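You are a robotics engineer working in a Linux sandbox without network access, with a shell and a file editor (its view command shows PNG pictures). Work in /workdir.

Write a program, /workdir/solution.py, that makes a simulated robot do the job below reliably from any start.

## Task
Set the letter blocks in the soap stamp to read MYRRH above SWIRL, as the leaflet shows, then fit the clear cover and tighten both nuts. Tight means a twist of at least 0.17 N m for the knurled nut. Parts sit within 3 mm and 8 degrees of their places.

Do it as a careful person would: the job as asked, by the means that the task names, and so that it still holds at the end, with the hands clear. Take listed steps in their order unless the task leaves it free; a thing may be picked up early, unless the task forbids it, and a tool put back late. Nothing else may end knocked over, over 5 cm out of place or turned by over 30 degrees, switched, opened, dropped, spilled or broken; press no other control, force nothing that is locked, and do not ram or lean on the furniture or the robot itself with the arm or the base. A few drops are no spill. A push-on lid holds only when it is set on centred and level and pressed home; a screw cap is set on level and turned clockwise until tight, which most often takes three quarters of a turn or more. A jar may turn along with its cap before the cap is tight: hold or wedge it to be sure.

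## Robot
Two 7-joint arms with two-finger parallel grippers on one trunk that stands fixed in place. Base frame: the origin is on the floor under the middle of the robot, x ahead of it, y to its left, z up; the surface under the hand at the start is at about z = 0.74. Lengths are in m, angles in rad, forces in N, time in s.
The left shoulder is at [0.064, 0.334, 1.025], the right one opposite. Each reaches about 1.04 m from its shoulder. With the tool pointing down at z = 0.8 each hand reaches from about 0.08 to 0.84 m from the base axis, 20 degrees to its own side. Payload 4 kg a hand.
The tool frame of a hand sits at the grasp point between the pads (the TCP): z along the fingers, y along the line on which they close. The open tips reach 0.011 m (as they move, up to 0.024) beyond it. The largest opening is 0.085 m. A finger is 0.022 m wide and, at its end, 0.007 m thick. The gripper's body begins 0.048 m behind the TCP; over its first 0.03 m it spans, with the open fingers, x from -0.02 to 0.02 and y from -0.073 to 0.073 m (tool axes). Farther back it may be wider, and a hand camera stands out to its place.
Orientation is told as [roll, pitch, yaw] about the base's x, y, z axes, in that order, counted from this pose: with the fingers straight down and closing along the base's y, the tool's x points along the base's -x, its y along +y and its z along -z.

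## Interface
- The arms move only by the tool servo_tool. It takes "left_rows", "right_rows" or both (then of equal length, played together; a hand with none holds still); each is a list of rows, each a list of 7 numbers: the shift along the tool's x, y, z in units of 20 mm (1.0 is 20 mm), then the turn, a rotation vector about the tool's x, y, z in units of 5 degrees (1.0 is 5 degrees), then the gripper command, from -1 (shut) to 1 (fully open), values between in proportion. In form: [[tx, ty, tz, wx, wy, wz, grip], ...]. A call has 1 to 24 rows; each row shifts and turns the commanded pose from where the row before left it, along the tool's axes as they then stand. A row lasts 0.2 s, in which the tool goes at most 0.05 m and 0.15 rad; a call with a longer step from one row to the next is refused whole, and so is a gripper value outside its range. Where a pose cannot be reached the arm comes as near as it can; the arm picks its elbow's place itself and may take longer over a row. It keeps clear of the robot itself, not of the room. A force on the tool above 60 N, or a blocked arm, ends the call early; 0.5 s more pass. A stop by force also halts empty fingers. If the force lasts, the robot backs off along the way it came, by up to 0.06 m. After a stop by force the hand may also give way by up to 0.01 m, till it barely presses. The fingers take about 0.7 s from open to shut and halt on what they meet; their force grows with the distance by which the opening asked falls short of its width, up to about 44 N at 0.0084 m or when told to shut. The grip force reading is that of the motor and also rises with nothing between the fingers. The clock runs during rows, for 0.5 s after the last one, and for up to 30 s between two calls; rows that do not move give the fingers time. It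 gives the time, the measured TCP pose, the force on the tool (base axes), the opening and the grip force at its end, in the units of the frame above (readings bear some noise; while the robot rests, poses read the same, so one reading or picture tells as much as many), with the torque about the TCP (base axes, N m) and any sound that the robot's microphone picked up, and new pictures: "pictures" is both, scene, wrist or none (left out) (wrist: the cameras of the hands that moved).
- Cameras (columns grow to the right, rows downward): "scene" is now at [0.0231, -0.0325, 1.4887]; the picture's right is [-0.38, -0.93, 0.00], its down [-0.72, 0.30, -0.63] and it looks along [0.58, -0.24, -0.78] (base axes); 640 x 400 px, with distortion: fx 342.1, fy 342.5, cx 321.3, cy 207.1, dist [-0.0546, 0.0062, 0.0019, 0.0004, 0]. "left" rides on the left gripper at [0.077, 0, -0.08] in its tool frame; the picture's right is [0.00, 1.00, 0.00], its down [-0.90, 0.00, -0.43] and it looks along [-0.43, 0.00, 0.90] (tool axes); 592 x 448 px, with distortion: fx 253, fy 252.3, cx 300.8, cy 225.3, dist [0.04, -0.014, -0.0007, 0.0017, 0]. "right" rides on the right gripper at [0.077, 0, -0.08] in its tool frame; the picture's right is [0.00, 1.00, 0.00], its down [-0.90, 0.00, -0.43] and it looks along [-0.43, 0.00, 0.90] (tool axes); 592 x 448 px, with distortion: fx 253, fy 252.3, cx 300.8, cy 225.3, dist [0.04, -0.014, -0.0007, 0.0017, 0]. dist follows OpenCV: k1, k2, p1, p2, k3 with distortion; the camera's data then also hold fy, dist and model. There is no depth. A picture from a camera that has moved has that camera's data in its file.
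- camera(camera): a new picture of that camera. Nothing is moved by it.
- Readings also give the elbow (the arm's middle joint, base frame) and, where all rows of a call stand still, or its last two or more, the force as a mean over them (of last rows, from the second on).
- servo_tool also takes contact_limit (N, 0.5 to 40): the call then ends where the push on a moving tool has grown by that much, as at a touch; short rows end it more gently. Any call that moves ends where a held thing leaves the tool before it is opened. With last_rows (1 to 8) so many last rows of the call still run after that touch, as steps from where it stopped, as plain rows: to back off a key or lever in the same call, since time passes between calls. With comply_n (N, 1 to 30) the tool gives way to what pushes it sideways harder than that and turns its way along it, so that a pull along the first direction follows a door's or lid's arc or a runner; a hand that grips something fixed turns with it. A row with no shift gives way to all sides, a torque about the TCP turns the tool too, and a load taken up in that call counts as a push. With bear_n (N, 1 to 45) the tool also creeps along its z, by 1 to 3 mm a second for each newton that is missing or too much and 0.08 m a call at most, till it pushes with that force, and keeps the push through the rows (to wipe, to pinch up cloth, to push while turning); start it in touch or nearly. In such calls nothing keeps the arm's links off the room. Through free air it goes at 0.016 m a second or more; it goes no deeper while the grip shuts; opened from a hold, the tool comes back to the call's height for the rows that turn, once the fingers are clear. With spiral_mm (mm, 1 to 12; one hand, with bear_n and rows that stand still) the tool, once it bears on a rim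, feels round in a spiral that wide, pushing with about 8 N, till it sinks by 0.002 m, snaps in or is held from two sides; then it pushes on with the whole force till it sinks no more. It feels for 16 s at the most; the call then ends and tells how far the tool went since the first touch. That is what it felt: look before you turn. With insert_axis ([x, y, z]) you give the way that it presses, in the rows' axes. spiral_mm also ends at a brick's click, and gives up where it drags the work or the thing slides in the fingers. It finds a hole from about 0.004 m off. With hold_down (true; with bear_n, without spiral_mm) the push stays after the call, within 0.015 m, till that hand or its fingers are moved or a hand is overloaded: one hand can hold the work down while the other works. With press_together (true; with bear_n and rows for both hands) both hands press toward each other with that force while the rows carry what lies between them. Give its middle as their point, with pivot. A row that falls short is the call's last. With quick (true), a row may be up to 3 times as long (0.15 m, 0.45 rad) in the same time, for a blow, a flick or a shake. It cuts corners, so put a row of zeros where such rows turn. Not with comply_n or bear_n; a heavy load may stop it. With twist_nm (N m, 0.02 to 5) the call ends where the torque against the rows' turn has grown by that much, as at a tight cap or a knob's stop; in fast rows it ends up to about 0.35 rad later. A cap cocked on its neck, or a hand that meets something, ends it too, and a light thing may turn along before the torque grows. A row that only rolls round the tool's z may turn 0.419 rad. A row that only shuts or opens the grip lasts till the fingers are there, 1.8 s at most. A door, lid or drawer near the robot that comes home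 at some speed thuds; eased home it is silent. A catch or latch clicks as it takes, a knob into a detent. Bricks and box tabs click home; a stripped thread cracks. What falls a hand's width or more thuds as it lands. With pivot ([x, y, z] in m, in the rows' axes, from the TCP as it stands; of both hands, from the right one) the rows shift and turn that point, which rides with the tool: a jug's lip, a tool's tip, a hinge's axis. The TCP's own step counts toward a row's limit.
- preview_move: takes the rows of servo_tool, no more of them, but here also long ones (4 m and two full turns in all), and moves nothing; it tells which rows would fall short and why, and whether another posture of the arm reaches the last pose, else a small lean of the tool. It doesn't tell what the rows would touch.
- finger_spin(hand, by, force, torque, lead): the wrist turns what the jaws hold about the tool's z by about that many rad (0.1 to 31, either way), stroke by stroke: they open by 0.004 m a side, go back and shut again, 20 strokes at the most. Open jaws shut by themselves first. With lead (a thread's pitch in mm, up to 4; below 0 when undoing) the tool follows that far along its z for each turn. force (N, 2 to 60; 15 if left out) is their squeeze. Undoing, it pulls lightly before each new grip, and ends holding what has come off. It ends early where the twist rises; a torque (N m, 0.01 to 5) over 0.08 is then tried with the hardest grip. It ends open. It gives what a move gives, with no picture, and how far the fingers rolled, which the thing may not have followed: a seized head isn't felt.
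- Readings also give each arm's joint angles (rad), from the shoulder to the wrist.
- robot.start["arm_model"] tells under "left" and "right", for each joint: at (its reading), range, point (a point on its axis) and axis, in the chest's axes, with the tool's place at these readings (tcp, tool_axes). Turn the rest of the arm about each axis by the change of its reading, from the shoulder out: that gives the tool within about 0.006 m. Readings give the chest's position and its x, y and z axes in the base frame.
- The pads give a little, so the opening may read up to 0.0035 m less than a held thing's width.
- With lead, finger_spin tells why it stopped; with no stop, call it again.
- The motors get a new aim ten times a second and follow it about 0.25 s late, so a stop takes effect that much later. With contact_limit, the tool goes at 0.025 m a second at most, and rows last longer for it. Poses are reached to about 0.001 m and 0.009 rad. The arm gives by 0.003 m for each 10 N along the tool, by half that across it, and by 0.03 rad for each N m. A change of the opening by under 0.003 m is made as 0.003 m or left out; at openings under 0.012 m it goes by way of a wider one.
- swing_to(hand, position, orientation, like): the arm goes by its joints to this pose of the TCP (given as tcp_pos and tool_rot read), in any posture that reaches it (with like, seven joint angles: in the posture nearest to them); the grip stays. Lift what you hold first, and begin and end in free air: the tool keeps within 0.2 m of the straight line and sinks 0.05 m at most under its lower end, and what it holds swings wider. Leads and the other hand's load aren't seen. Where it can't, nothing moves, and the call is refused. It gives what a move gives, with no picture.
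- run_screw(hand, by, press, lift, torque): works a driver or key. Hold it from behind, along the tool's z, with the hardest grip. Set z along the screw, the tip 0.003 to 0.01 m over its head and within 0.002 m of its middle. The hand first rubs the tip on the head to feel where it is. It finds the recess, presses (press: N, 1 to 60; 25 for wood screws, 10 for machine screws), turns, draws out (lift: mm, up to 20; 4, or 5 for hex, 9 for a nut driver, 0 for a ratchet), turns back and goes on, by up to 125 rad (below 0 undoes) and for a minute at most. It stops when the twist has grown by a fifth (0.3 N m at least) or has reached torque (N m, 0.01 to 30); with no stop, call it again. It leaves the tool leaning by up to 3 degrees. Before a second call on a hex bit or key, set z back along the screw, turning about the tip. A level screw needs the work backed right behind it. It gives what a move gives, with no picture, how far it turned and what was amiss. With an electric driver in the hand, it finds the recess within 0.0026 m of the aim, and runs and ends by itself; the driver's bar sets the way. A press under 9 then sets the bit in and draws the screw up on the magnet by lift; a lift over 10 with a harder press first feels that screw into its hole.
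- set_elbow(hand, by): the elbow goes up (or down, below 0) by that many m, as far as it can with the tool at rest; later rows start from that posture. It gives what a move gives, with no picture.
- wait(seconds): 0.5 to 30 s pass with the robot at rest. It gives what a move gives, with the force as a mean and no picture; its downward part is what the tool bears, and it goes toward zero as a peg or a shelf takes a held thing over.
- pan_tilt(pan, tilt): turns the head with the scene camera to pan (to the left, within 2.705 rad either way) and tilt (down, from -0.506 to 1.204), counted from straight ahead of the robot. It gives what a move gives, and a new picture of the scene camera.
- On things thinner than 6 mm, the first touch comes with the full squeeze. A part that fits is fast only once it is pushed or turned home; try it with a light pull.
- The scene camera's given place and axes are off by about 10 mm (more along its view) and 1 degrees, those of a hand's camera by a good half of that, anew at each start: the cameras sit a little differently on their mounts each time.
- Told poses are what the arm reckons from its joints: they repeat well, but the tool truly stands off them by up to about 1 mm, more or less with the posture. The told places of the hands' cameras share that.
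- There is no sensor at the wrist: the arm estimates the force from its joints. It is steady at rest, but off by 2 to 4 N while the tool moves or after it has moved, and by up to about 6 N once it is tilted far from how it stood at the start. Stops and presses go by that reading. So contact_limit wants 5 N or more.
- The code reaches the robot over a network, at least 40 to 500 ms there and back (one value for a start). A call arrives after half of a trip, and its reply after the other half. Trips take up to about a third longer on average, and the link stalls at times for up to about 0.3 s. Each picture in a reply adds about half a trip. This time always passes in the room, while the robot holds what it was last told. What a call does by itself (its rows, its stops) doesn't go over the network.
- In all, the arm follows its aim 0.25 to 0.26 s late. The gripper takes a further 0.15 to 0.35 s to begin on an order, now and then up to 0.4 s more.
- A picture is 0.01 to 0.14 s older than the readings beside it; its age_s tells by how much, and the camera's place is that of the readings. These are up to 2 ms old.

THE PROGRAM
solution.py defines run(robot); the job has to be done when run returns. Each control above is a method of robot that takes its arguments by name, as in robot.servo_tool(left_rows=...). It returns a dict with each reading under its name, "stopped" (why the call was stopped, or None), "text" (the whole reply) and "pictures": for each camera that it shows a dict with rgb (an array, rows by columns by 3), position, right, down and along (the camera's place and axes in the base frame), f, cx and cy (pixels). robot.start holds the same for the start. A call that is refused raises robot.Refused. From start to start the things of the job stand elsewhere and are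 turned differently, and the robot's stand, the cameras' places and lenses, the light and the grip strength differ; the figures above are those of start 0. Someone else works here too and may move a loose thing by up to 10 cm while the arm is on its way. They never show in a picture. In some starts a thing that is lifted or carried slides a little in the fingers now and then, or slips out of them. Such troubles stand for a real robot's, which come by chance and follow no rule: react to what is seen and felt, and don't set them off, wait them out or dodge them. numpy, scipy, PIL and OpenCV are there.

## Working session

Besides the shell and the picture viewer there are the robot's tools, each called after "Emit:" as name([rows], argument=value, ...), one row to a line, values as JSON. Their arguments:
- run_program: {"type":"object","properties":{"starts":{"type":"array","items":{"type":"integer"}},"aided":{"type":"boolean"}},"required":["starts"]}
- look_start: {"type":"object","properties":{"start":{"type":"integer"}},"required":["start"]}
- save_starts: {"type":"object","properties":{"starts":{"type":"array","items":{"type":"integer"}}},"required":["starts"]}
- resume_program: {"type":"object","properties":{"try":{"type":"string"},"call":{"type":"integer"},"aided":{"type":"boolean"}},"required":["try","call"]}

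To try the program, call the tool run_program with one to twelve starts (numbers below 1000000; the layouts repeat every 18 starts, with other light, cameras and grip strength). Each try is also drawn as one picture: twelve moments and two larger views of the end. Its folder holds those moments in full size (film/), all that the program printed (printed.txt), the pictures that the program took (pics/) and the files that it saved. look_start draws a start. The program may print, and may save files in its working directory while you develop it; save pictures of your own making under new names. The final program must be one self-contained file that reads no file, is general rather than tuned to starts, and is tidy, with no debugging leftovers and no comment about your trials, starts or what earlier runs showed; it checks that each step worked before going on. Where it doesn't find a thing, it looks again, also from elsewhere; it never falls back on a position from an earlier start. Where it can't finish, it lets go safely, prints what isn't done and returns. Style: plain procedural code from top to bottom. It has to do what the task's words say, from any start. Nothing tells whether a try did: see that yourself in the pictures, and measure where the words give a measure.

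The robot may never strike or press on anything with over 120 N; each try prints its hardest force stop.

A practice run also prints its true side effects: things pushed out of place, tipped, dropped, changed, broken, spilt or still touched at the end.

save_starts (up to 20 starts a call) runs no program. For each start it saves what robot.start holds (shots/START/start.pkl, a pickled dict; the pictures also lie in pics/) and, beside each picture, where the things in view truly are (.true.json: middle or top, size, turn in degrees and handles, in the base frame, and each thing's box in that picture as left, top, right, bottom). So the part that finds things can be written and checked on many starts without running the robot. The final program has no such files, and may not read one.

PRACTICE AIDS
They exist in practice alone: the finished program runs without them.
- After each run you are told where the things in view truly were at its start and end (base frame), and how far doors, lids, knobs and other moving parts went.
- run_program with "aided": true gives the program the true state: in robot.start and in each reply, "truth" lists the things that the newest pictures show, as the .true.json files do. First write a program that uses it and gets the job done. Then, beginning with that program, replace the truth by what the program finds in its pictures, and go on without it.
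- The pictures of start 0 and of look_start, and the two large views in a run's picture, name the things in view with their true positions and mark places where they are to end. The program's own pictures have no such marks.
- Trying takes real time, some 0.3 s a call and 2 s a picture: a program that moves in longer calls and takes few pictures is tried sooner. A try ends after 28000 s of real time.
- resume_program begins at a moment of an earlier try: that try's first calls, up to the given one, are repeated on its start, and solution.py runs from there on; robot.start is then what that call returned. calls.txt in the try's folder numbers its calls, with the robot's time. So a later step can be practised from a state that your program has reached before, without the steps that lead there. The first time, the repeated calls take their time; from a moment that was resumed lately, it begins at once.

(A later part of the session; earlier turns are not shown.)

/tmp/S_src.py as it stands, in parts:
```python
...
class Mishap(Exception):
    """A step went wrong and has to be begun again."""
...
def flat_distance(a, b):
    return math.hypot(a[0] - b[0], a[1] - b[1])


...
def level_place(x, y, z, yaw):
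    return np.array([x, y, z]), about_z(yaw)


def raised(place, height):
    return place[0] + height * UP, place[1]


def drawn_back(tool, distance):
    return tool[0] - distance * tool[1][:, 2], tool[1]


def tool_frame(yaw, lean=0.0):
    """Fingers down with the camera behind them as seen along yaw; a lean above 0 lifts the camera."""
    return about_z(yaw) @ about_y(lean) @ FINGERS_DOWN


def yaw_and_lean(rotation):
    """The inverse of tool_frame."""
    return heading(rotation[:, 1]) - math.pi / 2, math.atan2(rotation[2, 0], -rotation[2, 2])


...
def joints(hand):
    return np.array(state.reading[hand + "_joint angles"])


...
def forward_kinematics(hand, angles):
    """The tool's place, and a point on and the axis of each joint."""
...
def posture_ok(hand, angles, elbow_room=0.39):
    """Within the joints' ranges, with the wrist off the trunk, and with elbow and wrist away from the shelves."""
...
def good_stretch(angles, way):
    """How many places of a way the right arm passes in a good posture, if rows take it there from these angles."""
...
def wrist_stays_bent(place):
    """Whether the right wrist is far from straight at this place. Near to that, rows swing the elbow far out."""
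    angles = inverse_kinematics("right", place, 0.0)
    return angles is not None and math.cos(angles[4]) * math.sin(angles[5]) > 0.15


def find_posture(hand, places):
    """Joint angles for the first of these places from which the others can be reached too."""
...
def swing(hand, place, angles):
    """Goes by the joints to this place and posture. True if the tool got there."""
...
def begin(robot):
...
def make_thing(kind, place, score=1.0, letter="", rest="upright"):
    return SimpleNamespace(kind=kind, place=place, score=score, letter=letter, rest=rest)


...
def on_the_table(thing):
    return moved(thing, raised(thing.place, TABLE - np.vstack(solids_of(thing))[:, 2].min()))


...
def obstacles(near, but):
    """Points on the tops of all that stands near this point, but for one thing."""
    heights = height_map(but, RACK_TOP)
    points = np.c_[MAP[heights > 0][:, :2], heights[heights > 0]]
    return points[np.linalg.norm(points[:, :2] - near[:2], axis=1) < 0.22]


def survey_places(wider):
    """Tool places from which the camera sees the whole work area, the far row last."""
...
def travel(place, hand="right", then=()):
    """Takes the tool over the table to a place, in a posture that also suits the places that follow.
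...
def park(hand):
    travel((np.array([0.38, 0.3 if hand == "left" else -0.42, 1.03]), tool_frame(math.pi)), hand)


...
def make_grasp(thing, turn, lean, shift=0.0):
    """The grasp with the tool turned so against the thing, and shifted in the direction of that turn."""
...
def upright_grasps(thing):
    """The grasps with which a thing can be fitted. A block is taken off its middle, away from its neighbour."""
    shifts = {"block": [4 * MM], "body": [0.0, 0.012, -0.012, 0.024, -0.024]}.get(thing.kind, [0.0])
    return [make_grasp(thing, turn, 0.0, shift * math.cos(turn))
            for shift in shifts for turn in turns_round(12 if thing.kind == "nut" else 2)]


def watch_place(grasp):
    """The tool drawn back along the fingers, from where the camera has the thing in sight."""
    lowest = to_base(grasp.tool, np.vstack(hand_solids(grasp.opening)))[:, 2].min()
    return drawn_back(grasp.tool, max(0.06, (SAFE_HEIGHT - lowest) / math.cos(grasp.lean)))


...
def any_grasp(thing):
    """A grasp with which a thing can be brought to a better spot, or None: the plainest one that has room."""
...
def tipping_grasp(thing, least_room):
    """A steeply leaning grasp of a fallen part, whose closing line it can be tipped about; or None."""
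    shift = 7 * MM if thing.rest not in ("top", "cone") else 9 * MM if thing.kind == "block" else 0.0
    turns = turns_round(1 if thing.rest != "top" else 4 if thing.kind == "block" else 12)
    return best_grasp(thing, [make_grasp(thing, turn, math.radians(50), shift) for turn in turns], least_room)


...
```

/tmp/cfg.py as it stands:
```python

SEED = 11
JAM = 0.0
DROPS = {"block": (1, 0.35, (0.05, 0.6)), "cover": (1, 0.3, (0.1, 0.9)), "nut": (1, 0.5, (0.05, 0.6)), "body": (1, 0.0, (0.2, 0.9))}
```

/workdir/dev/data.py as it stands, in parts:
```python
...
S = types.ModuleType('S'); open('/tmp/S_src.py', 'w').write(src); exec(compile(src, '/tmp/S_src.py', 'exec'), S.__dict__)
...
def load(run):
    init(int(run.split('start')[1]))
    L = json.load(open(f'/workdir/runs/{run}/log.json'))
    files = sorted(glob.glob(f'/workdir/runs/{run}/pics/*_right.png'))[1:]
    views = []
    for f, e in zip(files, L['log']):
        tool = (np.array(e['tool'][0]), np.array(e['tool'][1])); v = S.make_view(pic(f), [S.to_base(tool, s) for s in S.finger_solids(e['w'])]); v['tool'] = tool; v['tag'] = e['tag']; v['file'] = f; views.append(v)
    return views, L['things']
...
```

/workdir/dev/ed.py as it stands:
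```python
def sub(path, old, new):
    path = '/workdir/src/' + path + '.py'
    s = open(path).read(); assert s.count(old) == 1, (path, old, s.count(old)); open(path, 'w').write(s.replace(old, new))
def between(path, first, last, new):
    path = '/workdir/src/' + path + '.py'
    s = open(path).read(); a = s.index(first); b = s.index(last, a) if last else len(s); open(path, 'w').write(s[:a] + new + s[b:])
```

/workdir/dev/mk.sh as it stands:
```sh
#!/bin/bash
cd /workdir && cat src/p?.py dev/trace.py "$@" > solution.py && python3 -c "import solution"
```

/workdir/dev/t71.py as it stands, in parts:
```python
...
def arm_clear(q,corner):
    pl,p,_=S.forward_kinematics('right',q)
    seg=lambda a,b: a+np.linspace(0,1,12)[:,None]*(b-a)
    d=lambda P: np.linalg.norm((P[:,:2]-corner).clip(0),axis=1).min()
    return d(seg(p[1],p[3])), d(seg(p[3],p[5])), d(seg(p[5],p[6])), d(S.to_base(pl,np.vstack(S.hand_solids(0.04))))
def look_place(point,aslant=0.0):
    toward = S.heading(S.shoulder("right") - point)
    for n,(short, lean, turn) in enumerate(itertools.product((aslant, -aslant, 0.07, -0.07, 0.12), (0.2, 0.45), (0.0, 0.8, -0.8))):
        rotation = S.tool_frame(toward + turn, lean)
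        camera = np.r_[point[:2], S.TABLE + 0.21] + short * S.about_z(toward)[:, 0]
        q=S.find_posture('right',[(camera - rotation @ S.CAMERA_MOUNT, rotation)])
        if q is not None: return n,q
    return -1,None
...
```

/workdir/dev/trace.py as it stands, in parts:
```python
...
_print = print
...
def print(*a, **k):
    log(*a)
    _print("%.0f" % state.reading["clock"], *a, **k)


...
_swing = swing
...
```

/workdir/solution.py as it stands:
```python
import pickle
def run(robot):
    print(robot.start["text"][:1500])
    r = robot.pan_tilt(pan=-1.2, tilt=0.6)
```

View /tmp/v.png

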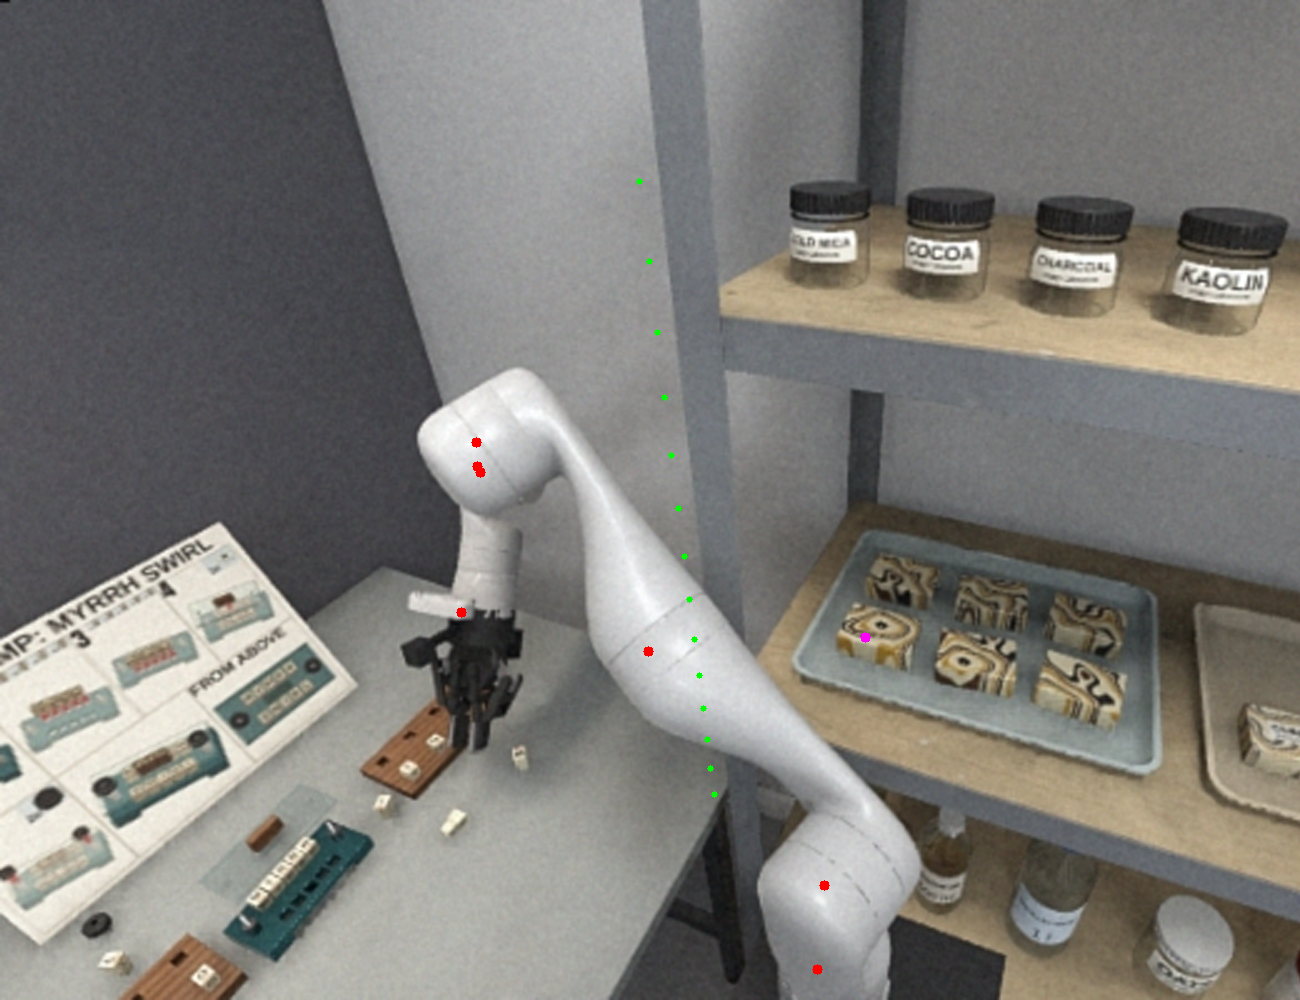

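```bash
cd /workdir/dev && cat > t74.py <<'E'
from t71 import *
rng=np.random.default_rng(0)
st.reading['right_width']=0.03
t=S.on_the_table(S.make_thing('block',S.level_place(0.5647,-0.3643,0.7685,np.radians(-88)),rest='face')); st.things=[t]
g=S.tipping_grasp(t,0.003)
if g:
    q=S.find_posture('right',[S.watch_place(g),g.tool,S.raised(g.tool,0.07)]); print(q.round(2),np.round(arm_clear(q,(0.24,-0.5)),3),S.forward_kinematics('right',q)[1][[3,5]].round(3))
q=np.array([-0.304,0.951,0.363,1.223,-0.737,1.578,2.327]); print('stop',np.round(arm_clear(q,(0.24,-0.5)),3))
for w in (0,1):
  for p in S.survey_places(w):
    q=S.find_posture('right',[p]); print(w,p[0][:2], None if q is None else (q[2].round(1),np.round(arm_clear(q,(0.24,-0.5)),3)))
import glob,pickle
for f in sorted(glob.glob('/workdir/runs/04*/ways.pkl')):
    k=int(f.split('start')[1].split('/')[0])%18
    if k in (10,1,11):
        W=pickle.load(open(f,'rb'))
        print(f.split('/')[3],k,np.min([arm_clear(w[i],(0.24,-0.5)) for w in W for i in (0,2)],0).round(3))
E
python3 t74.py
```

```text
[-0.49  1.11  0.3   1.09 -0.86  1.69  2.55] [0.06  0.152 0.332 0.254] [[ 0.392 -0.513  1.208]
 [ 0.576 -0.697  1.033]]
stop [0.103 0.159 0.334 0.249]
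0 [ 0.44 -0.07] (np.float64(0.3), array([0.166, 0.308, 0.474, 0.397]))
0 [ 0.44 -0.32] (np.float64(0.3), array([0.165, 0.195, 0.269, 0.197]))
0 [ 0.44 -0.57] (np.float64(0.6), array([0.133, 0.104, 0.2  , 0.144]))
0 [ 0.58 -0.59] (np.float64(0.3), array([0.101, 0.119, 0.34 , 0.284]))
0 [ 0.58 -0.32] (np.float64(0.3), array([0.165, 0.22 , 0.385, 0.314]))
0 [ 0.58 -0.05] (np.float64(0.3), array([0.166, 0.346, 0.564, 0.492]))
0 [ 0.72 -0.04] (np.float64(0.3), array([0.165, 0.368, 0.618, 0.575]))
0 [ 0.72 -0.32] (np.float64(0.3), array([0.165, 0.241, 0.45 , 0.421]))
0 [ 0.72 -0.59] (np.float64(0.3), array([0.102, 0.154, 0.412, 0.399]))
1 [ 0.33 -0.1 ] (np.float64(0.3), array([0.167, 0.26 , 0.41 , 0.332]))
1 [ 0.33 -0.45] (np.float64(0.3), array([0.155, 0.085, 0.103, 0.034]))
1 [ 0.46 -0.72] (np.float64(0.9), array([0.096, 0.126, 0.22 , 0.164]))
1 [ 0.46 -0.45] (np.float64(0.3), array([0.152, 0.133, 0.226, 0.164]))
1 [ 0.46 -0.2 ] (np.float64(0.3), array([0.165, 0.25 , 0.372, 0.3  ]))
1 [0.46 0.07] (np.float64(0.3), array([0.167, 0.39 , 0.611, 0.533]))
1 [0.62 0.07] (np.float64(0.3), array([0.166, 0.408, 0.66 , 0.604]))
1 [ 0.62 -0.2 ] (np.float64(0.3), array([0.165, 0.273, 0.449, 0.398]))
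1 [ 0.62 -0.45] (np.float64(0.3), array([0.154, 0.166, 0.337, 0.307]))
1 [ 0.62 -0.72] (np.float64(0.6), array([0.072, 0.131, 0.334, 0.307]))
1 [ 0.76 -0.68] (np.float64(0.3), array([0.068, 0.131, 0.372, 0.413]))
1 [ 0.76 -0.45] (np.float64(0.3), array([0.154, 0.183, 0.375, 0.413]))
1 [ 0.76 -0.2 ] (np.float64(0.3), array([0.165, 0.289, 0.478, 0.485]))
1 [0.76 0.03] (np.float64(0.3), array([0.166, 0.399, 0.647, 0.636]))
041_start37 1 [0.066 0.104 0.159 0.165]
045_start46 10 [0.099 0.173 0.261 0.17 ]
045_start47 11 [0.086 0.115 0.245 0.169]
049_start118 10 [0.099 0.139 0.201 0.17 ]
049_start73 1 [0.06  0.111 0.192 0.169]
049_start82 10 [0.099 0.181 0.213 0.204]
049_start83 11 [0.053 0.106 0.234 0.145]
```

```bash
cd /workdir && cat > /tmp/probe.py <<'E'

def run(robot):
    begin(robot)
    park("left")
    home = (np.array([0.5, -0.3, 0.96]), tool_frame(math.pi))
    for x, y in ((0.4, -0.1), (0.45, -0.12), (0.45, -0.2), (0.45, -0.3), (0.55, -0.1), (0.55, -0.02), (0.62, 0.05)):
        for yaw in (45, 70, 96, 125, 150):
            place = drawn_back((np.array([x, y, 0.8]), tool_frame(math.radians(yaw), math.radians(50))), 0.1)
            q = find_posture("right", [place])
            if q is None:
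                continue
            d = find_posture("right", [home]); d[6] = (joints("right")[6] + q[6]) / 2
            _swing("right", forward_kinematics("right", d)[0], d)
            ok = _swing("right", place, q)
            p = forward_kinematics("right", q)[1]
            _print(x, y, yaw, "OK " if ok else "NO ", "wrist", p[5].round(2), "elbow", p[3].round(2), "left %.2f" % flat_distance(p[5], (0.38, 0.3)), q.round(1).tolist())
E
dev/mk.sh /tmp/probe.py
```

```text
(no output)
```

Emit:
run_program(starts=[6])

```text
start 6: the program ran to its end; ended at 72 s after 27 calls; force stops 0; side effects: none; picture: runs/052_start6/film.png
truly, at the start (base frame, m): stamp body middle [0.538, -0.25, 0.768], turned -90.0 degrees; letter m block middle [0.615, -0.192, 0.754], turned -177.0 degrees; letter y block middle [0.721, -0.508, 0.754], turned -131.0 degrees; letter r block middle [0.451, -0.439, 0.754], turned 168.0 degrees; letter r block middle [0.619, -0.235, 0.754], turned 140.0 degrees; letter h block middle [0.716, -0.085, 0.754], turned -1.0 degrees; letter s block middle [0.491, -0.469, 0.754], turned -119.0 degrees; letter w block middle [0.615, -0.3, 0.754], turned -110.0 degrees; letter i block middle [0.425, 0.047, 0.754], turned -3.0 degrees; letter r block middle [0.667, -0.513, 0.754], turned -144.0 degrees; letter l block middle [0.48, -0.086, 0.754], turned -37.0 degrees; stamp cover middle [0.686, -0.301, 0.755], turned -90.0 degrees; knurled nut middle [0.436, -0.281, 0.748], turned -172.0 degrees; knurled nut middle [0.392, -0.3, 0.748], turned 86.0 degrees; letter n block middle [0.56, -0.068, 0.759], turned -90.0 degrees; letter o block middle [0.56, -0.114, 0.759], turned -90.0 degrees
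truly, at the end (base frame, m): stamp body middle [0.538, -0.25, 0.768], turned -90.0 degrees; letter m block middle [0.615, -0.192, 0.754], turned -177.0 degrees; letter y block middle [0.721, -0.508, 0.754], turned -131.0 degrees; letter r block middle [0.451, -0.439, 0.754], turned 168.0 degrees; letter r block middle [0.619, -0.235, 0.754], turned 140.0 degrees; letter h block middle [0.716, -0.085, 0.754], turned -1.0 degrees; letter s block middle [0.491, -0.469, 0.754], turned -119.0 degrees; letter w block middle [0.615, -0.3, 0.754], turned -110.0 degrees; letter i block middle [0.425, 0.047, 0.754], turned -3.0 degrees; letter r block middle [0.667, -0.513, 0.754], turned -144.0 degrees; letter l block middle [0.48, -0.086, 0.754], turned -37.0 degrees; stamp cover middle [0.686, -0.301, 0.755], turned -90.0 degrees; knurled nut middle [0.436, -0.281, 0.748], turned -172.0 degrees; knurled nut middle [0.392, -0.3, 0.748], turned 86.0 degrees; letter t block middle [0.56, -0.386, 0.759], turned -90.0 degrees; letter u block middle [0.56, -0.432, 0.759], turned -90.0 degrees
0.4 -0.1 96 NO  wrist [0.37 0.21 1.06] elbow [0.2  0.01 1.23] left 0.09 [1.2, 1.0, 0.3, 1.1, 0.3, 1.7, -2.5]
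0.45 -0.12 96 NO  wrist [0.42 0.19 1.06] elbow [ 0.23 -0.    1.23] left 0.11 [1.1, 1.1, 0.3, 1.1, 0.3, 1.7, -2.4]
0.45 -0.12 125 OK  wrist [0.27 0.14 1.06] elbow [ 0.14 -0.02  1.3 ] left 0.20 [1.3, 0.8, 0.3, 1.6, 0.6, 1.2, -2.4]
0.45 -0.2 70 OK  wrist [0.56 0.09 1.06] elbow [ 0.32 -0.06  1.21] left 0.27 [0.8, 1.1, 0.3, 1.0, 0.2, 1.8, -2.5]
0.45 -0.2 96 OK  wrist [0.42 0.11 1.06] elbow [ 0.23 -0.04  1.27] left 0.19 [1.1, 0.9, 0.3, 1.4, 0.4, 1.5, -2.4]
0.45 -0.3 45 OK  wrist [ 0.67 -0.08  1.06] elbow [ 0.4  -0.15  1.2 ] left 0.48 [0.5, 1.1, 0.3, 0.9, 0.1, 1.9, -2.6]
0.45 -0.3 70 OK  wrist [ 0.56 -0.01  1.06] elbow [ 0.33 -0.1   1.25] left 0.35 [0.7, 1.0, 0.3, 1.3, 0.3, 1.6, -2.5]
0.45 -0.3 96 OK  wrist [0.42 0.01 1.06] elbow [ 0.25 -0.08  1.31] left 0.29 [0.9, 0.8, 0.3, 1.7, 0.5, 1.2, -2.5]
0.55 -0.1 96 OK  wrist [0.52 0.21 1.06] elbow [ 0.3  -0.01  1.14] left 0.16 [0.9, 1.3, 0.3, 0.5, 0.4, 1.9, -2.2]
0.55 -0.1 125 OK  wrist [0.37 0.16 1.06] elbow [ 0.2  -0.02  1.27] left 0.14 [1.2, 1.0, 0.3, 1.4, 0.6, 1.3, -2.2]
0.55 -0.02 125 NO  wrist [0.37 0.24 1.06] elbow [0.2  0.02 1.21] left 0.06 [1.2, 1.1, 0.3, 1.0, 0.5, 1.5, -2.1]
0.55 -0.02 150 OK  wrist [0.28 0.14 1.06] elbow [ 0.15 -0.02  1.3 ] left 0.19 [1.3, 0.9, 0.3, 1.6, 0.8, 1.0, -2.2]
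0.62 0.05 150 NO  wrist [0.35 0.21 1.06] elbow [0.19 0.01 1.24] left 0.10 [1.2, 1.0, 0.3, 1.2, 0.7, 1.1, -2.0]
```

```bash
cd /workdir/dev && cp -r ../src /tmp/src_before_050 && cat > /tmp/e.py <<'E'
from ed import sub, between
sub('p1', '''SHELF_CORNER = (0.25, -0.5)
''', '''SHELF_CORNER = (0.24, -0.5)
PARKING = {"left": (0.38, 0.3, 1.03), "right": (0.38, -0.42, 1.03)}
''')
between('p1', 'def posture_ok(', 'def good_stretch(', '''def posture_ok(hand, angles, slack=0.0):
    """Within the joints' ranges, and with the arm away from the trunk, the shelves and the parked left hand."""
    if angles is None:
        return False
    limits = state.arms[hand]["range"]
    margin = np.array([0.1, 0.1, 0.1, 0.06, 0.15, 0.1, 0.15])
    if (angles < limits[:, 0] + margin).any() or (angles > limits[:, 1] - margin).any() or abs(angles[5]) < 0.15:
        return False
    root, elbow, wrist = forward_kinematics(hand, angles)[1][[1, 3, 5], :2]
    arm = np.vstack([np.linspace(root, elbow, 12), np.linspace(elbow, wrist, 12)])
    return (abs(elbow[1]) < 0.39 + 2 * slack + 1.5 * max(0.0, elbow[0] - 0.3)
            and np.linalg.norm((arm - SHELF_CORNER).clip(0), axis=1).min() > 0.1 - slack
            and flat_distance(wrist, state.chest) > 0.29
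            and (hand == "left" or flat_distance(wrist, PARKING["left"]) > 0.2))


''')
sub('p1', 'posture_ok("right", angles, 0.41)', 'posture_ok("right", angles, 0.01)')
sub('p6', 'posture_ok("right", q, 0.41)', 'posture_ok("right", q, 0.01)')
sub('p6', '''    travel((np.array([0.38, 0.3 if hand == "left" else -0.42, 1.03]), tool_frame(math.pi)), hand)''', '''    travel((np.array(PARKING[hand]), tool_frame(math.pi)), hand)''')
sub('p6', '''    When several tries in a row have missed, the next best ones get their turn.
    """
    points = obstacles(thing.place[0], thing)
''', '''    When several tries in a row have missed, the next best ones get their turn.
    """
    points = obstacles(thing.place[0], thing)
    grasps = [grasp for grasp in grasps if not was_barred(grasp)]
''')
sub('p6', '''def best_grasp(thing''', '''def was_barred(grasp):
    """Whether the hand has already failed to get to a grasp that leans about as far and to about the same side."""
    return any(grasp.lean > 0.3 and grasp.tool[1][:, 2] @ direction > 0.95 for direction in state.barred)


def best_grasp(thing''')
sub('p6', '''        raise Mishap("the hand did not get to the part")
''', '''        state.barred.append(grasp.tool[1][:, 2])
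        raise Mishap("the hand did not get to the part")
''')
sub('p1', "state.leaflets, state.things = [], []", "state.leaflets, state.things, state.barred = [], [], []")
E
python3 /tmp/e.py 2>&1 | tail -3 || true; PYTHONPATH=$PYTHONPATH:/workdir/dev python3 /tmp/e.py; grep -n "barred\|PARKING" ../src/*.py
```

```text
  File "/tmp/e.py", line 1, in <module>
    from ed import sub, between
ModuleNotFoundError: No module named 'ed'
../src/p1.py:75:PARKING = {"left": (0.38, 0.3, 1.03), "right": (0.38, -0.42, 1.03)}
../src/p1.py:261:            and (hand == "left" or flat_distance(wrist, PARKING["left"]) > 0.2))
../src/p1.py:362:    state.leaflets, state.things, state.barred = [], [], []
../src/p6.py:79:    travel((np.array(PARKING[hand]), tool_frame(math.pi)), hand)
../src/p6.py:220:def was_barred(grasp):
../src/p6.py:222:    return any(grasp.lean > 0.3 and grasp.tool[1][:, 2] @ direction > 0.95 for direction in state.barred)
../src/p6.py:231:    grasps = [grasp for grasp in grasps if not was_barred(grasp)]
../src/p6.py:274:        state.barred.append(grasp.tool[1][:, 2])
```

```bash
cd /workdir/dev && ls ../shots | wc -l && ls ../shots/3 ../shots/3/pics && python3 -c "
import json;d=json.load(open('../shots/3/pics/000_scene.true.json')) if __import__('os').path.exists('../shots/3/pics/000_scene.true.json') else None;print(str(d)[:600])"; grep -n "^def " ../src/p2.py ../src/p3.py ../src/p4.py | cut -c1-140
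```

```text
82
../shots/3:
pics
start.pkl

../shots/3/pics:
000_left.json
000_left.png
000_left.true.json
000_right.json
000_right.png
000_right.true.json
000_scene.json
000_scene.png
000_scene.true.json
{'time_s': 0.0, 'things': [{'name': 'stamp body', 'centre': [0.478, -0.341, 0.768], 'size': [0.144, 0.07, 0.055], 'yaw': 89.0, 'tilt': 0, 'foot_top_z': [0.74, 0.795], 'box': [264, 196, 312, 236]}, {'name': 'letter m block', 'centre': [0.711, -0.241, 0.754], 'size': [0.015, 0.018, 0.029], 'yaw': 90.0, 'tilt': 0, 'foot_top_z': [0.74, 0.769], 'box': [222, 186, 229, 195]}, {'name': 'letter y block', 'centre': [0.677, -0.639, 0.754], 'size': [0.015, 0.018, 0.029], 'yaw': 177.0, 'tilt': 0, 'foot_top_z': [0.74, 0.769], 'box': [313, 140, 319, 149]}, {'name': 'letter r block', 'centre': [0.45, -0.615, 
../src/p2.py:3:def aim_view(view, errors):
../src/p2.py:11:def make_view(picture, blinds):
../src/p2.py:28:def look():
../src/p2.py:40:def project(view, points):
../src/p2.py:52:def on_level(view, pixel, z):
../src/p2.py:60:def in_picture(view, pixels, margin=2):
../src/p2.py:65:def sample(image, pixels):
../src/p2.py:69:def plane_grid(half_length, half_width, cell):
../src/p2.py:76:def remap(image, pixels):
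../src/p2.py:80:def rectify(view, image, points):
../src/p2.py:84:def smooth(image, sigma):
../src/p2.py:88:def closed(image, size):
../src/p2.py:93:def tealness(view):
../src/p2.py:98:def materials(view):
../src/p2.py:121:def ramp(values, low, high):
../src/p2.py:125:def finger_solids(width):
../src/p2.py:134:def solids_mask(view, solids, grow=0):
../src/p2.py:143:def hidden_mask(view, solids=()):
../src/p2.py:150:def polygon_marks(corners, spacing, gap=0.0):
../src/p2.py:162:def rectangle(length, width):
../src/p2.py:166:def join_marks(marks):
../src/p2.py:170:def find_edges(view, image, place, marks, reach, hidden, least_step):
../src/p2.py:192:def edge_errors(view, place, edges):
../src/p2.py:197:def solve(errors, guess, scale=0.4):
../src/p2.py:203:def block_solids(place):
../src/p2.py:210:def seat_place(body, slot):
../src/p2.py:214:def cover_place(body):
../src/p2.py:218:def nut_place(body, end, height=NUT_SEAT):
../src/p2.py:222:def body_marks():
../src/p2.py:229:def body_slab(body, depth):
../src/p2.py:233:def stud_solids(body):
../src/p2.py:238:def body_solids(body):
../src/p2.py:246:def fit_body(view, guess):
../src/p3.py:3:def peak_offset(before, peak, after):
../src/p3.py:9:def best_match(view, image, pattern, guess, reach, turns, cell):
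../src/p3.py:33:def silhouette(view, place, parts, half_length, half_width, cell):
../src/p3.py:46:def patches(view, material, level, least_area, most_area, known=()):
../src/p3.py:64:def fully_seen(view, solids):
../src/p3.py:72:def paper_rim(view):
../src/p3.py:83:def find_leaflets(views):
../src/p3.py:106:def leaflet_clearance(points):
../src/p3.py:116:def behind_leaflet(view, point):
../src/p3.py:124:def body_parts(body):
../src/p3.py:129:def match_body(view, guess, reach, turns):
../src/p3.py:138:def right_way_round(view, body):
../src/p3.py:148:def find_body(views):
../src/p3.py:159:def camera_offset(views):
../src/p3.py:166:def calibrate(views, body):
../src/p4.py:3:def make_thing(kind, place, score=1.0, letter="", rest="upright"):
../src/p4.py:7:def moved(thing, place):
../src/p4.py:12:def face_drawing(letters, blur):
../src/p4.py:24:def match_face(view, guess, letters, reach, turns):
../src/p4.py:30:def read_block(view, guess):
../src/p4.py:40:def small_spots(view, image, level, least, most_area):
../src/p4.py:55:def in_range(view, point):
../src/p4.py:61:def find_upright_blocks(view):
../src/p4.py:71:def best_of(things):
../src/p4.py:75:def strongest(things):
../src/p4.py:84:def nut_solids(place):
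../src/p4.py:89:def hull_marks(view, solid):
../src/p4.py:96:def nut_marks(view, nut):
../src/p4.py:106:def match_nut(view, hidden, nut, turn, reach):
../src/p4.py:118:def read_nut(view, hidden, point, is_bore):
../src/p4.py:135:def find_bores(view):
../src/p4.py:147:def find_nuts(view, known):
../src/p4.py:157:def cover_solids(place):
../src/p4.py:165:def fit_plate(view, guess):
../src/p4.py:183:def match_handle(view, guess, reach, turns):
../src/p4.py:191:def find_covers(view):
../src/p4.py:200:def own_place(thing):
../src/p4.py:209:def solids_of(thing):
../src/p4.py:217:def on_the_table(thing):
../src/p4.py:221:def corners_of(thing, tipping=np.eye(3)):
../src/p4.py:226:def match_outline(view, block, reach, turns):
../src/p4.py:236:def find_fallen_blocks(view, known):
../src/p4.py:246:def in_sight(view, point):
```

```bash
cd /workdir/dev && cat > t75.py <<'E'
"""reach with the old and the new posture rule"""
from t71 import *
import json, sys
new_ok=S.posture_ok
def old_ok(hand, angles, slack=0.0):
    if angles is None: return False
    limits = st.arms[hand]["range"]; margin = np.array([0.1, 0.1, 0.1, 0.06, 0.15, 0.1, 0.15])
    if (angles < limits[:, 0] + margin).any() or (angles > limits[:, 1] - margin).any(): return False
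    elbow, wrist = S.forward_kinematics(hand, angles)[1][[3, 5]]
    return (abs(elbow[1]) < 0.39+2*slack + 1.5 * max(0.0, elbow[0] - 0.3) and abs(angles[5]) > 0.15 and S.flat_distance(wrist, st.chest) > 0.29)
st.reading['right_width']=0.03
for name,ok in (('old',old_ok),('new',new_ok)):
    S.posture_ok=ok
    print('==',name)
    print('survey',[None if q is None else float(q[2].round(1)) for w in (0,1) for p in S.survey_places(w) for q in [S.find_posture('right',[p])]])
    print('look option / upright grasps of 6 / any grasp of 6 (swivel)')
    for x in (0.3,0.36,0.45,0.55,0.65,0.75,0.85):
        row=[]
        for y in (0.17,0.08,-0.3,-0.5,-0.58,-0.66,-0.72,-0.78):
            n,_=look_place(np.array([x,y,0.77])); a=b=0; sw=[]
            for yaw in np.radians((0,30,60,90,120,150)):
                t=S.make_thing('block',S.level_place(x,y,0.7685,yaw),letter='R'); st.things=[t]; st.body=S.level_place(0.2,0.3,0.758,0)
                g=S.best_grasp(t,S.upright_grasps(t)); a+=g is not None; b+=S.any_grasp(t) is not None
                if g: sw.append(S.find_posture('right',[S.watch_place(g),g.tool,S.raised(g.tool,0.07)])[2])
            row.append('%2d/%d/%d(%.1f)'%(n,a,b,max(sw,default=0)))
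        print('%.2f'%x,' '.join(row))
E
time python3 t75.py
```

```text
== old
survey [0.3, 0.3, 0.6, 0.3, 0.3, 0.3, 0.3, 0.3, 0.3, 0.3, 0.3, 0.9, 0.3, 0.3, 0.3, 0.3, 0.3, 0.3, 0.6, 0.3, 0.3, 0.3, 0.3]
look option / upright grasps of 6 / any grasp of 6 (swivel)
0.30  1/6/6(0.6)  1/6/6(0.6) 19/0/6(0.0)  2/6/6(1.2)  1/6/6(0.9)  0/6/6(1.2)  0/6/6(1.2)  0/6/6(1.2)
0.36  0/6/6(0.6)  1/6/6(0.3)  1/6/6(0.6)  1/6/6(1.2)  0/6/6(0.9)  0/6/6(0.9)  0/6/6(1.2)  0/6/6(1.2)
0.45  0/6/6(0.3)  0/6/6(0.3)  0/6/6(0.6)  0/6/6(0.6)  0/6/6(1.2)  0/6/6(1.2)  0/6/6(0.9)  0/6/6(0.9)
0.55  0/6/6(0.3)  0/6/6(0.3)  0/6/6(0.6)  0/6/6(0.9)  0/6/6(0.6)  0/6/6(0.6)  0/6/6(0.6)  0/6/6(0.9)
0.65  0/0/6(0.0)  0/0/6(0.0)  0/6/6(0.6)  0/6/6(0.3)  0/6/6(0.9)  0/6/6(0.9)  0/6/6(0.9)  0/0/6(0.0)
0.75  3/0/6(0.0)  0/0/6(0.0)  0/6/6(1.2)  0/5/6(0.3)  0/0/6(0.0)  0/0/6(0.0)  0/0/6(0.0)  0/0/6(0.0)
0.85 15/0/2(0.0) 12/0/6(0.0)  0/0/6(0.0)  0/0/6(0.0)  0/0/6(0.0)  3/0/6(0.0)  3/0/6(0.0) 15/0/6(0.0)
== new
survey [0.3, 0.3, 0.6, 0.3, 0.3, 0.3, 0.3, 0.3, 0.3, 0.3, None, 1.2, 0.3, 0.3, 0.3, 0.3, 0.3, 0.3, 1.2, 0.9, 0.3, 0.3, 0.3]
look option / upright grasps of 6 / any grasp of 6 (swivel)
0.30  1/0/6(0.0)  1/6/6(0.6) 19/0/6(0.0)  2/0/6(0.0)  5/0/6(0.0) 20/0/6(0.0)  5/0/6(0.0)  5/0/4(0.0)
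0.36  0/0/6(0.0)  1/6/6(0.3)  1/6/6(0.6)  2/6/6(1.2)  2/6/6(1.2)  2/6/6(1.2)  2/6/6(1.2)  2/0/6(0.0)
0.45  0/0/6(0.0)  0/6/6(0.3)  0/6/6(0.6)  0/6/6(0.6)  0/6/6(1.2)  0/6/6(1.2)  0/6/6(1.2)  0/0/6(0.0)
0.55  0/6/6(0.3)  0/6/6(0.3)  0/6/6(0.6)  0/6/6(0.9)  0/6/6(0.6)  0/6/6(0.6)  0/6/6(1.2)  0/0/6(0.0)
0.65  0/0/6(0.0)  0/0/6(0.0)  0/6/6(0.6)  0/6/6(0.3)  0/6/6(0.9)  0/6/6(0.9)  0/0/6(0.0)  0/0/6(0.0)
0.75  3/0/4(0.0)  0/0/6(0.0)  0/6/6(1.2)  0/5/6(0.3)  0/0/6(0.0)  0/0/6(0.0)  0/0/6(0.0)  3/0/6(0.0)
0.85 15/0/2(0.0) 12/0/6(0.0)  0/0/6(0.0)  0/0/6(0.0)  0/0/6(0.0)  3/0/6(0.0)  3/0/6(0.0) 15/0/4(0.0)
real	0m24.290s
user	0m24.373s
sys	0m0.079s
```

```bash
cd /workdir && awk '$1>325 && $1<432' runs/049_start118/trace.txt | cut -c1-200; cd dev; cat > t76.py <<'E'
from t71 import *
import pickle
W=pickle.load(open('/workdir/runs/049_start118/ways.pkl','rb'))
for b,way,a,e,ok in W:
    if a[5]<0.3 or b[5]<0.3: print(b.round(1),a.round(1),way[0][0].round(3),np.degrees(S.yaw_and_lean(way[0][1])).round(),way[-1][0].round(3),np.degrees(S.yaw_and_lean(way[-1][1])).round(),len(way),np.round(e,2),ok)
E
python3 t76.py
```

```text
  325.3 Trying again to set S in socket 6: the part slipped out of the fingers.
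  328.9 >search ('find_stamp', array([ 0.668, -0.226,  0.758]))
  331.7 >set_block S
  334.4 refit 1.0 [0.0002 0.0001]
  334.4 check 5 None
  334.4 >raise_up block  top [ 0.59   -0.3607  0.748 ] -4 s0.97
  336.2 >take block  top [ 0.5899 -0.3608  0.748 ] 176 s0.96 turn 0.00 lean 0.00 room 0.038
  344.2 >put_down block
  346.3 carried 5 0 [-0.  -0.5 -0.3] 0.003 [ 0.2  0.8  0.4  1.6 -0.4  0.8 -0.2]
  354.8 >raise_up block  top [ 0.5851 -0.3615  0.748 ] 149 s0.97
  357.0 >take block  top [ 0.5851 -0.3617  0.748 ] 149 s0.96 turn 0.00 lean 0.87 room 0.049
  376.5 >put_down block
  388.9 carried 48 13 [-0.2  0.3 -0.5] 0.006 [ 0.5  1.4  1.6  1.2  2.  -1.8 -2. ]
  388.9 high carry
  391.5 swing refused: it found no way there; nothing moved
  391.5 SWING low 0.732 leaflet -0.001 right [ 0.578 -0.357  0.877] [ 0.574 -0.376  0.841] travel
  391.5 swing refused: it found no way there; nothing moved
  391.5 travel with glides [('rise', 0.049), ('travel', 0.03)] False
  394.6 carried 6 13 [-0.3  0.4  0. ] 0.003 [ 0.3  1.4  1.3  1.   2.1 -1.9 -2.6]
  394.6 high carry
  397.2 swing refused: it found no way there; nothing moved
  397.2 swing refused: it found no way there; nothing moved
  397.2 travel with glides [('rise', 0.049), ('travel', 0.03)] False
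  399.6 carried 3 15 [ 0.3  0.5 -0.4] 0.004 [ 0.3  1.3  1.2  0.9  2.1 -1.9 -2.9]
  399.6 high carry
  402.2 swing refused: it found no way there; nothing moved
  402.2 SWING low 0.737 leaflet 0.066 right [ 0.579 -0.365  0.876] [ 0.556 -0.376  0.841] travel
  402.2 swing refused: it found no way there; nothing moved
  402.2 travel with glides [('rise', 0.049), ('travel', 0.03)] False
  407.7 carried 18 0 [-0.8  0.1  0.1] 0.003 [ 1.   1.3  1.2  1.5  2.6 -1.  -1.4]
  429.4 travel with glides [('travel', 0.03), ('travel', 0.03)] True
  429.4 >raise_up block  side [ 0.5648 -0.3643  0.7475] -89 s0.97
  431.5 >take block  face [ 0.5647 -0.3643  0.749 ] -88 s0.97 turn 0.00 lean 0.87 room 0.009
[0.7 1.  0.5 2.3 2.6 0.7 2.7] [ 0.5  1.4  1.6  1.2  2.  -1.8 -2. ] [ 0.565 -0.35   0.766] [-210.   50.] [ 0.578 -0.356  0.799] [-156.  -20.] 51 [ 0.42 -0.12  1.08] True
[ 0.5  1.2  1.5  1.1  2.2 -1.8 -2.1] [ 0.3  1.4  1.3  1.   2.1 -1.9 -2.6] [ 0.578 -0.356  0.878] [-156.  -20.] [ 0.58  -0.362  0.797] [-187.  -26.] 9 [ 0.45 -0.2   1.11] True
[ 0.3  1.2  1.2  0.9  2.2 -2.  -2.7] [ 0.3  1.3  1.2  0.9  2.1 -1.9 -2.9] [ 0.58  -0.362  0.876] [-187.  -26.] [ 0.58  -0.365  0.797] [-201.  -28.] 6 [ 0.46 -0.24  1.12] True
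[ 0.2  1.2  1.2  0.9  2.2 -2.  -2.9] [ 1.   1.3  1.2  1.5  2.6 -1.  -1.4] [ 0.58  -0.365  0.876] [-201.  -28.] [ 0.565 -0.342  0.792] [-90. -40.] 21 [ 0.3  -0.01  1.14] True
[ 0.3  1.3  0.3  0.5 -0.4  1.   0.4] [ 0.5  0.8  0.1  1.8 -0.5  0.3  0.6] [ 0.842 -0.099  0.769] [-150.   20.] [ 0.579 -0.103  0.775] [-150.   20.] 27 [ 0.32 -0.2   1.33] True
```

```bash
cd /workdir/dev && cat > t77.py <<'E'
from t71 import *
import pickle,glob
n=0
for f in sorted(glob.glob('/workdir/runs/04*/ways.pkl')):
    for b,way,a,e,ok in pickle.load(open(f,'rb')):
        y,l=np.degrees(S.yaw_and_lean(way[0][1]))
        if abs(l-50)<2 and len(way)>6:
            n+=1
            bend=math.cos(b[4])*math.sin(b[5])
            if bend<0.25 or abs(a[2])>1.3: print(f.split('/')[3],'bend %.2f'%bend,b.round(1),a.round(1),way[0][0].round(2),round(y),len(way),np.degrees(S.yaw_and_lean(way[-1][1])).round())
print(n)
st.reading['right_width']=0.03; st.body=S.level_place(0.2,0.3,0.758,0)
for x in (0.4,0.48,0.56,0.66):
    row=[]
    for y in (-0.1,-0.25,-0.4,-0.55):
        s=''
        for yaw in range(0,360,30):
            t=S.on_the_table(S.make_thing('block',S.level_place(x,y,0.7685,np.radians(yaw)),rest='face')); st.things=[t]
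            g=S.tipping_grasp(t,0.003)
            s+='.' if g is None else 'O' if S.wrist_stays_bent(g.tool) else 'b'
        row.append(s)
    print(x,'  '.join(row))
E
python3 t77.py
```

```text
041_start37 bend 0.15 [-0.3  1.1  0.7  1.8 -1.4  1.5  2.9] [ 0.4  1.4  1.3  1.  -0.7  1.8  1.1] [ 0.52 -0.45  0.77] -120 19 [-150.  -40.]
045_start46 bend -0.23 [ 0.1  0.9  0.2  2.  -1.9  1.   2.8] [ 1.   1.3  0.9  1.  -0.2  1.4  1.2] [ 0.58 -0.15  0.77] -120 19 [-90. -40.]
049_start118 bend -0.52 [0.7 1.  0.5 2.3 2.6 0.7 2.7] [ 0.5  1.4  1.6  1.2  2.  -1.8 -2. ] [ 0.56 -0.35  0.77] -210 51 [-156.  -20.]
049_start118 bend 0.13 [-0.3  1.   0.5  1.8 -1.4  1.3  2.8] [ 0.9  1.2  1.2  1.6 -0.4  1.   1.7] [ 0.56 -0.37  0.77] -119 19 [-90. -40.]
049_start122 bend 0.05 [-0.2  1.   0.4  2.  -1.5  1.2  2.9] [ 0.5  0.9  0.8  1.8 -0.9  0.9  1.9] [ 0.53 -0.34  0.77] -120 12 [-120.    4.]
049_start222224 bend -0.03 [-0.1  1.   0.4  2.  -1.6  1.2  2.8] [ 0.2  1.3  0.9  0.9 -0.9  1.9  0.1] [ 0.56 -0.29  0.77] -120 22 [-201.  -31.]
049_start73 bend -0.46 [ 0.1  1.  -0.3  2.   2.2  0.9 -2.8] [-0.5  1.  -0.7  1.4  0.6  0.9 -1.8] [ 0.64 -0.34  0.77] -210 17 [-268.   -8.]
049_start82 bend -0.06 [-0.1  1.   0.4  1.9 -1.6  1.2  2.8] [ 1.1  1.1  1.1  1.8 -0.5  0.5  2. ] [ 0.58 -0.29  0.77] -122 21 [-60. -40.]
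20
0.4 ..........OO  ..OO.......O  .OOO........  .OOb........
0.48 .........OO.  ..OOO.....O.  ..OO........  ..OO........
0.56 ........bOO.  ...OO...bOO.  ..OOb...O...  ..OOb.......
0.66 .....bbbbO..  ....ObbbbO..  ...ObbbbO...  ...Obb.b....
```

```bash
cd /workdir/dev && cat > e15.py <<'E'
from ed import sub, between
sub('p6', '''        swing(hand, forward_kinematics(hand, detour)[0], detour)
''', '''        if not swing(hand, forward_kinematics(hand, detour)[0], detour):
            return False
''')
sub('p6', '''    return best_grasp(thing, [make_grasp(thing, turn, math.radians(50), shift) for turn in turns], least_room)
''', '''    grasps = [make_grasp(thing, turn, math.radians(50), shift) for turn in turns]
    return best_grasp(thing, [grasp for grasp in grasps if wrist_stays_bent(grasp.tool)], least_room)
''')
sub('p5', "[(0.33, 0.0, (-0.1, -0.45))", "[(0.35, 0.0, (-0.1, -0.45))")
E
python3 e15.py && cat > t78.py <<'E'
from t71 import *
print([None if q is None else float(q[2].round(1)) for w in (0,1) for p in S.survey_places(w) for q in [S.find_posture('right',[p])]])
print([S.find_posture(h,[(np.array(S.PARKING[h]),S.tool_frame(math.pi))]) is not None for h in ('left','right')])
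st.reading['right_width']=0.03; st.body=S.level_place(0.2,0.3,0.758,0)
for kind,rest in (('block','face'),('block','top'),('nut','rim'),('nut','cone'),('nut','top')):
  print(kind,rest)
  for x in (0.385,0.445,0.505,0.565):
    row=[]
    for y in (-0.1,-0.2,-0.3,-0.4,-0.5,-0.56):
        s=''
        for yaw in range(0,360,30):
            t=S.on_the_table(S.make_thing(kind,S.level_place(x,y,0.7685,np.radians(yaw)),rest=rest)); st.things=[t]
            s+='.' if S.tipping_grasp(t,0.003) is None else 'O'
        row.append(s)
    print(x,'  '.join(row))
E
python3 t78.py
```

```text
[0.3, 0.3, 0.6, 0.3, 0.3, 0.3, 0.3, 0.3, 0.3, 0.3, 0.9, 1.2, 0.3, 0.3, 0.3, 0.3, 0.3, 0.3, 1.2, 0.9, 0.3, 0.3, 0.3]
[True, True]
block face
0.385 ..........OO  O.O.......OO  .OOO........  OOOO........  .OOO........  .OO.........
0.445 ..........OO  ....O.....OO  ..OO........  .OOO........  .OOO........  .OO.........
0.505 .........OO.  ...OO....OO.  ..OOO.....O.  ..OO........  ..OO........  ..OO........
0.565 .........OO.  ...OO....OO.  ...OO....O..  ..OO....O...  ..OO........  ..OO........
block top
0.385 .OO.OO.OO.OO  ..O..O..O..O  OOOOOOOOOOOO  OOOOOOOOOOOO  OOOOOOOOOOOO  .OO.OO.OO.OO
0.445 .OO.OO.OO.OO  .OO.OO.OO.OO  O.OO.OO.OO.O  O.OO.OO.OO.O  OOOOOOOOOOOO  OOOOOOOOOOOO
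0.505 OO.OO.OO.OO.  OO.OO.OO.OO.  OOOOOOOOOOOO  O.OO.OO.OO.O  O.OO.OO.OO.O  O.OO.OO.OO.O
0.565 OO.OO.OO.OO.  OO.OO.OO.OO.  OO.OO.OO.OO.  O.OO.OO.OO.O  O.OO.OO.OO.O  O.OO.OO.OO.O
nut rim
0.385 ..........OO  ..O.......OO  .OOO........  OOOO........  .OOO........  .OO.........
0.445 ..........OO  ....O.....OO  ..OO........  .OOO........  .OOO........  .OO.........
0.505 .........OO.  ...OO....OO.  ..OOO.....O.  ..OO........  ..OO........  ..OO........
0.565 .........OO.  ...OO....OO.  ...OO....O..  ..OO....O...  ..OO........  ..OO........
nut cone
0.385 ..........OO  O.O.......OO  .OOO........  OOOO........  .OOO........  .OO.........
0.445 ..........OO  ....O.....OO  ..OO........  .OOO........  .OOO........  .OO.........
0.505 .........OO.  ...OO....OO.  ..OOO.....O.  ..OO........  ..OO........  ..OO........
0.565 .........OO.  ...OO....OO.  ...OO....O..  ..OO....O...  ..OO........  ..OO........
nut top
0.385 OOOOOOOOOOOO  OOOOOOOOOOOO  OOOOOOOOOOOO  OOOOOOOOOOOO  OOOOOOOOOOOO  OOOOOOOOOOOO
0.445 OOOOOOOOOOOO  OOOOOOOOOOOO  OOOOOOOOOOOO  OOOOOOOOOOOO  OOOOOOOOOOOO  OOOOOOOOOOOO
0.505 OOOOOOOOOOOO  OOOOOOOOOOOO  OOOOOOOOOOOO  OOOOOOOOOOOO  OOOOOOOOOOOO  OOOOOOOOOOOO
0.565 OOOOOOOOOOOO  OOOOOOOOOOOO  OOOOOOOOOOOO  OOOOOOOOOOOO  OOOOOOOOOOOO  OOOOOOOOOOOO
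```

```bash
cd /workdir && python3 dev/final.py /tmp/clean.py; dev/mk.sh /tmp/cfg.py dev/drop.py
```

```text
2033 lines
```

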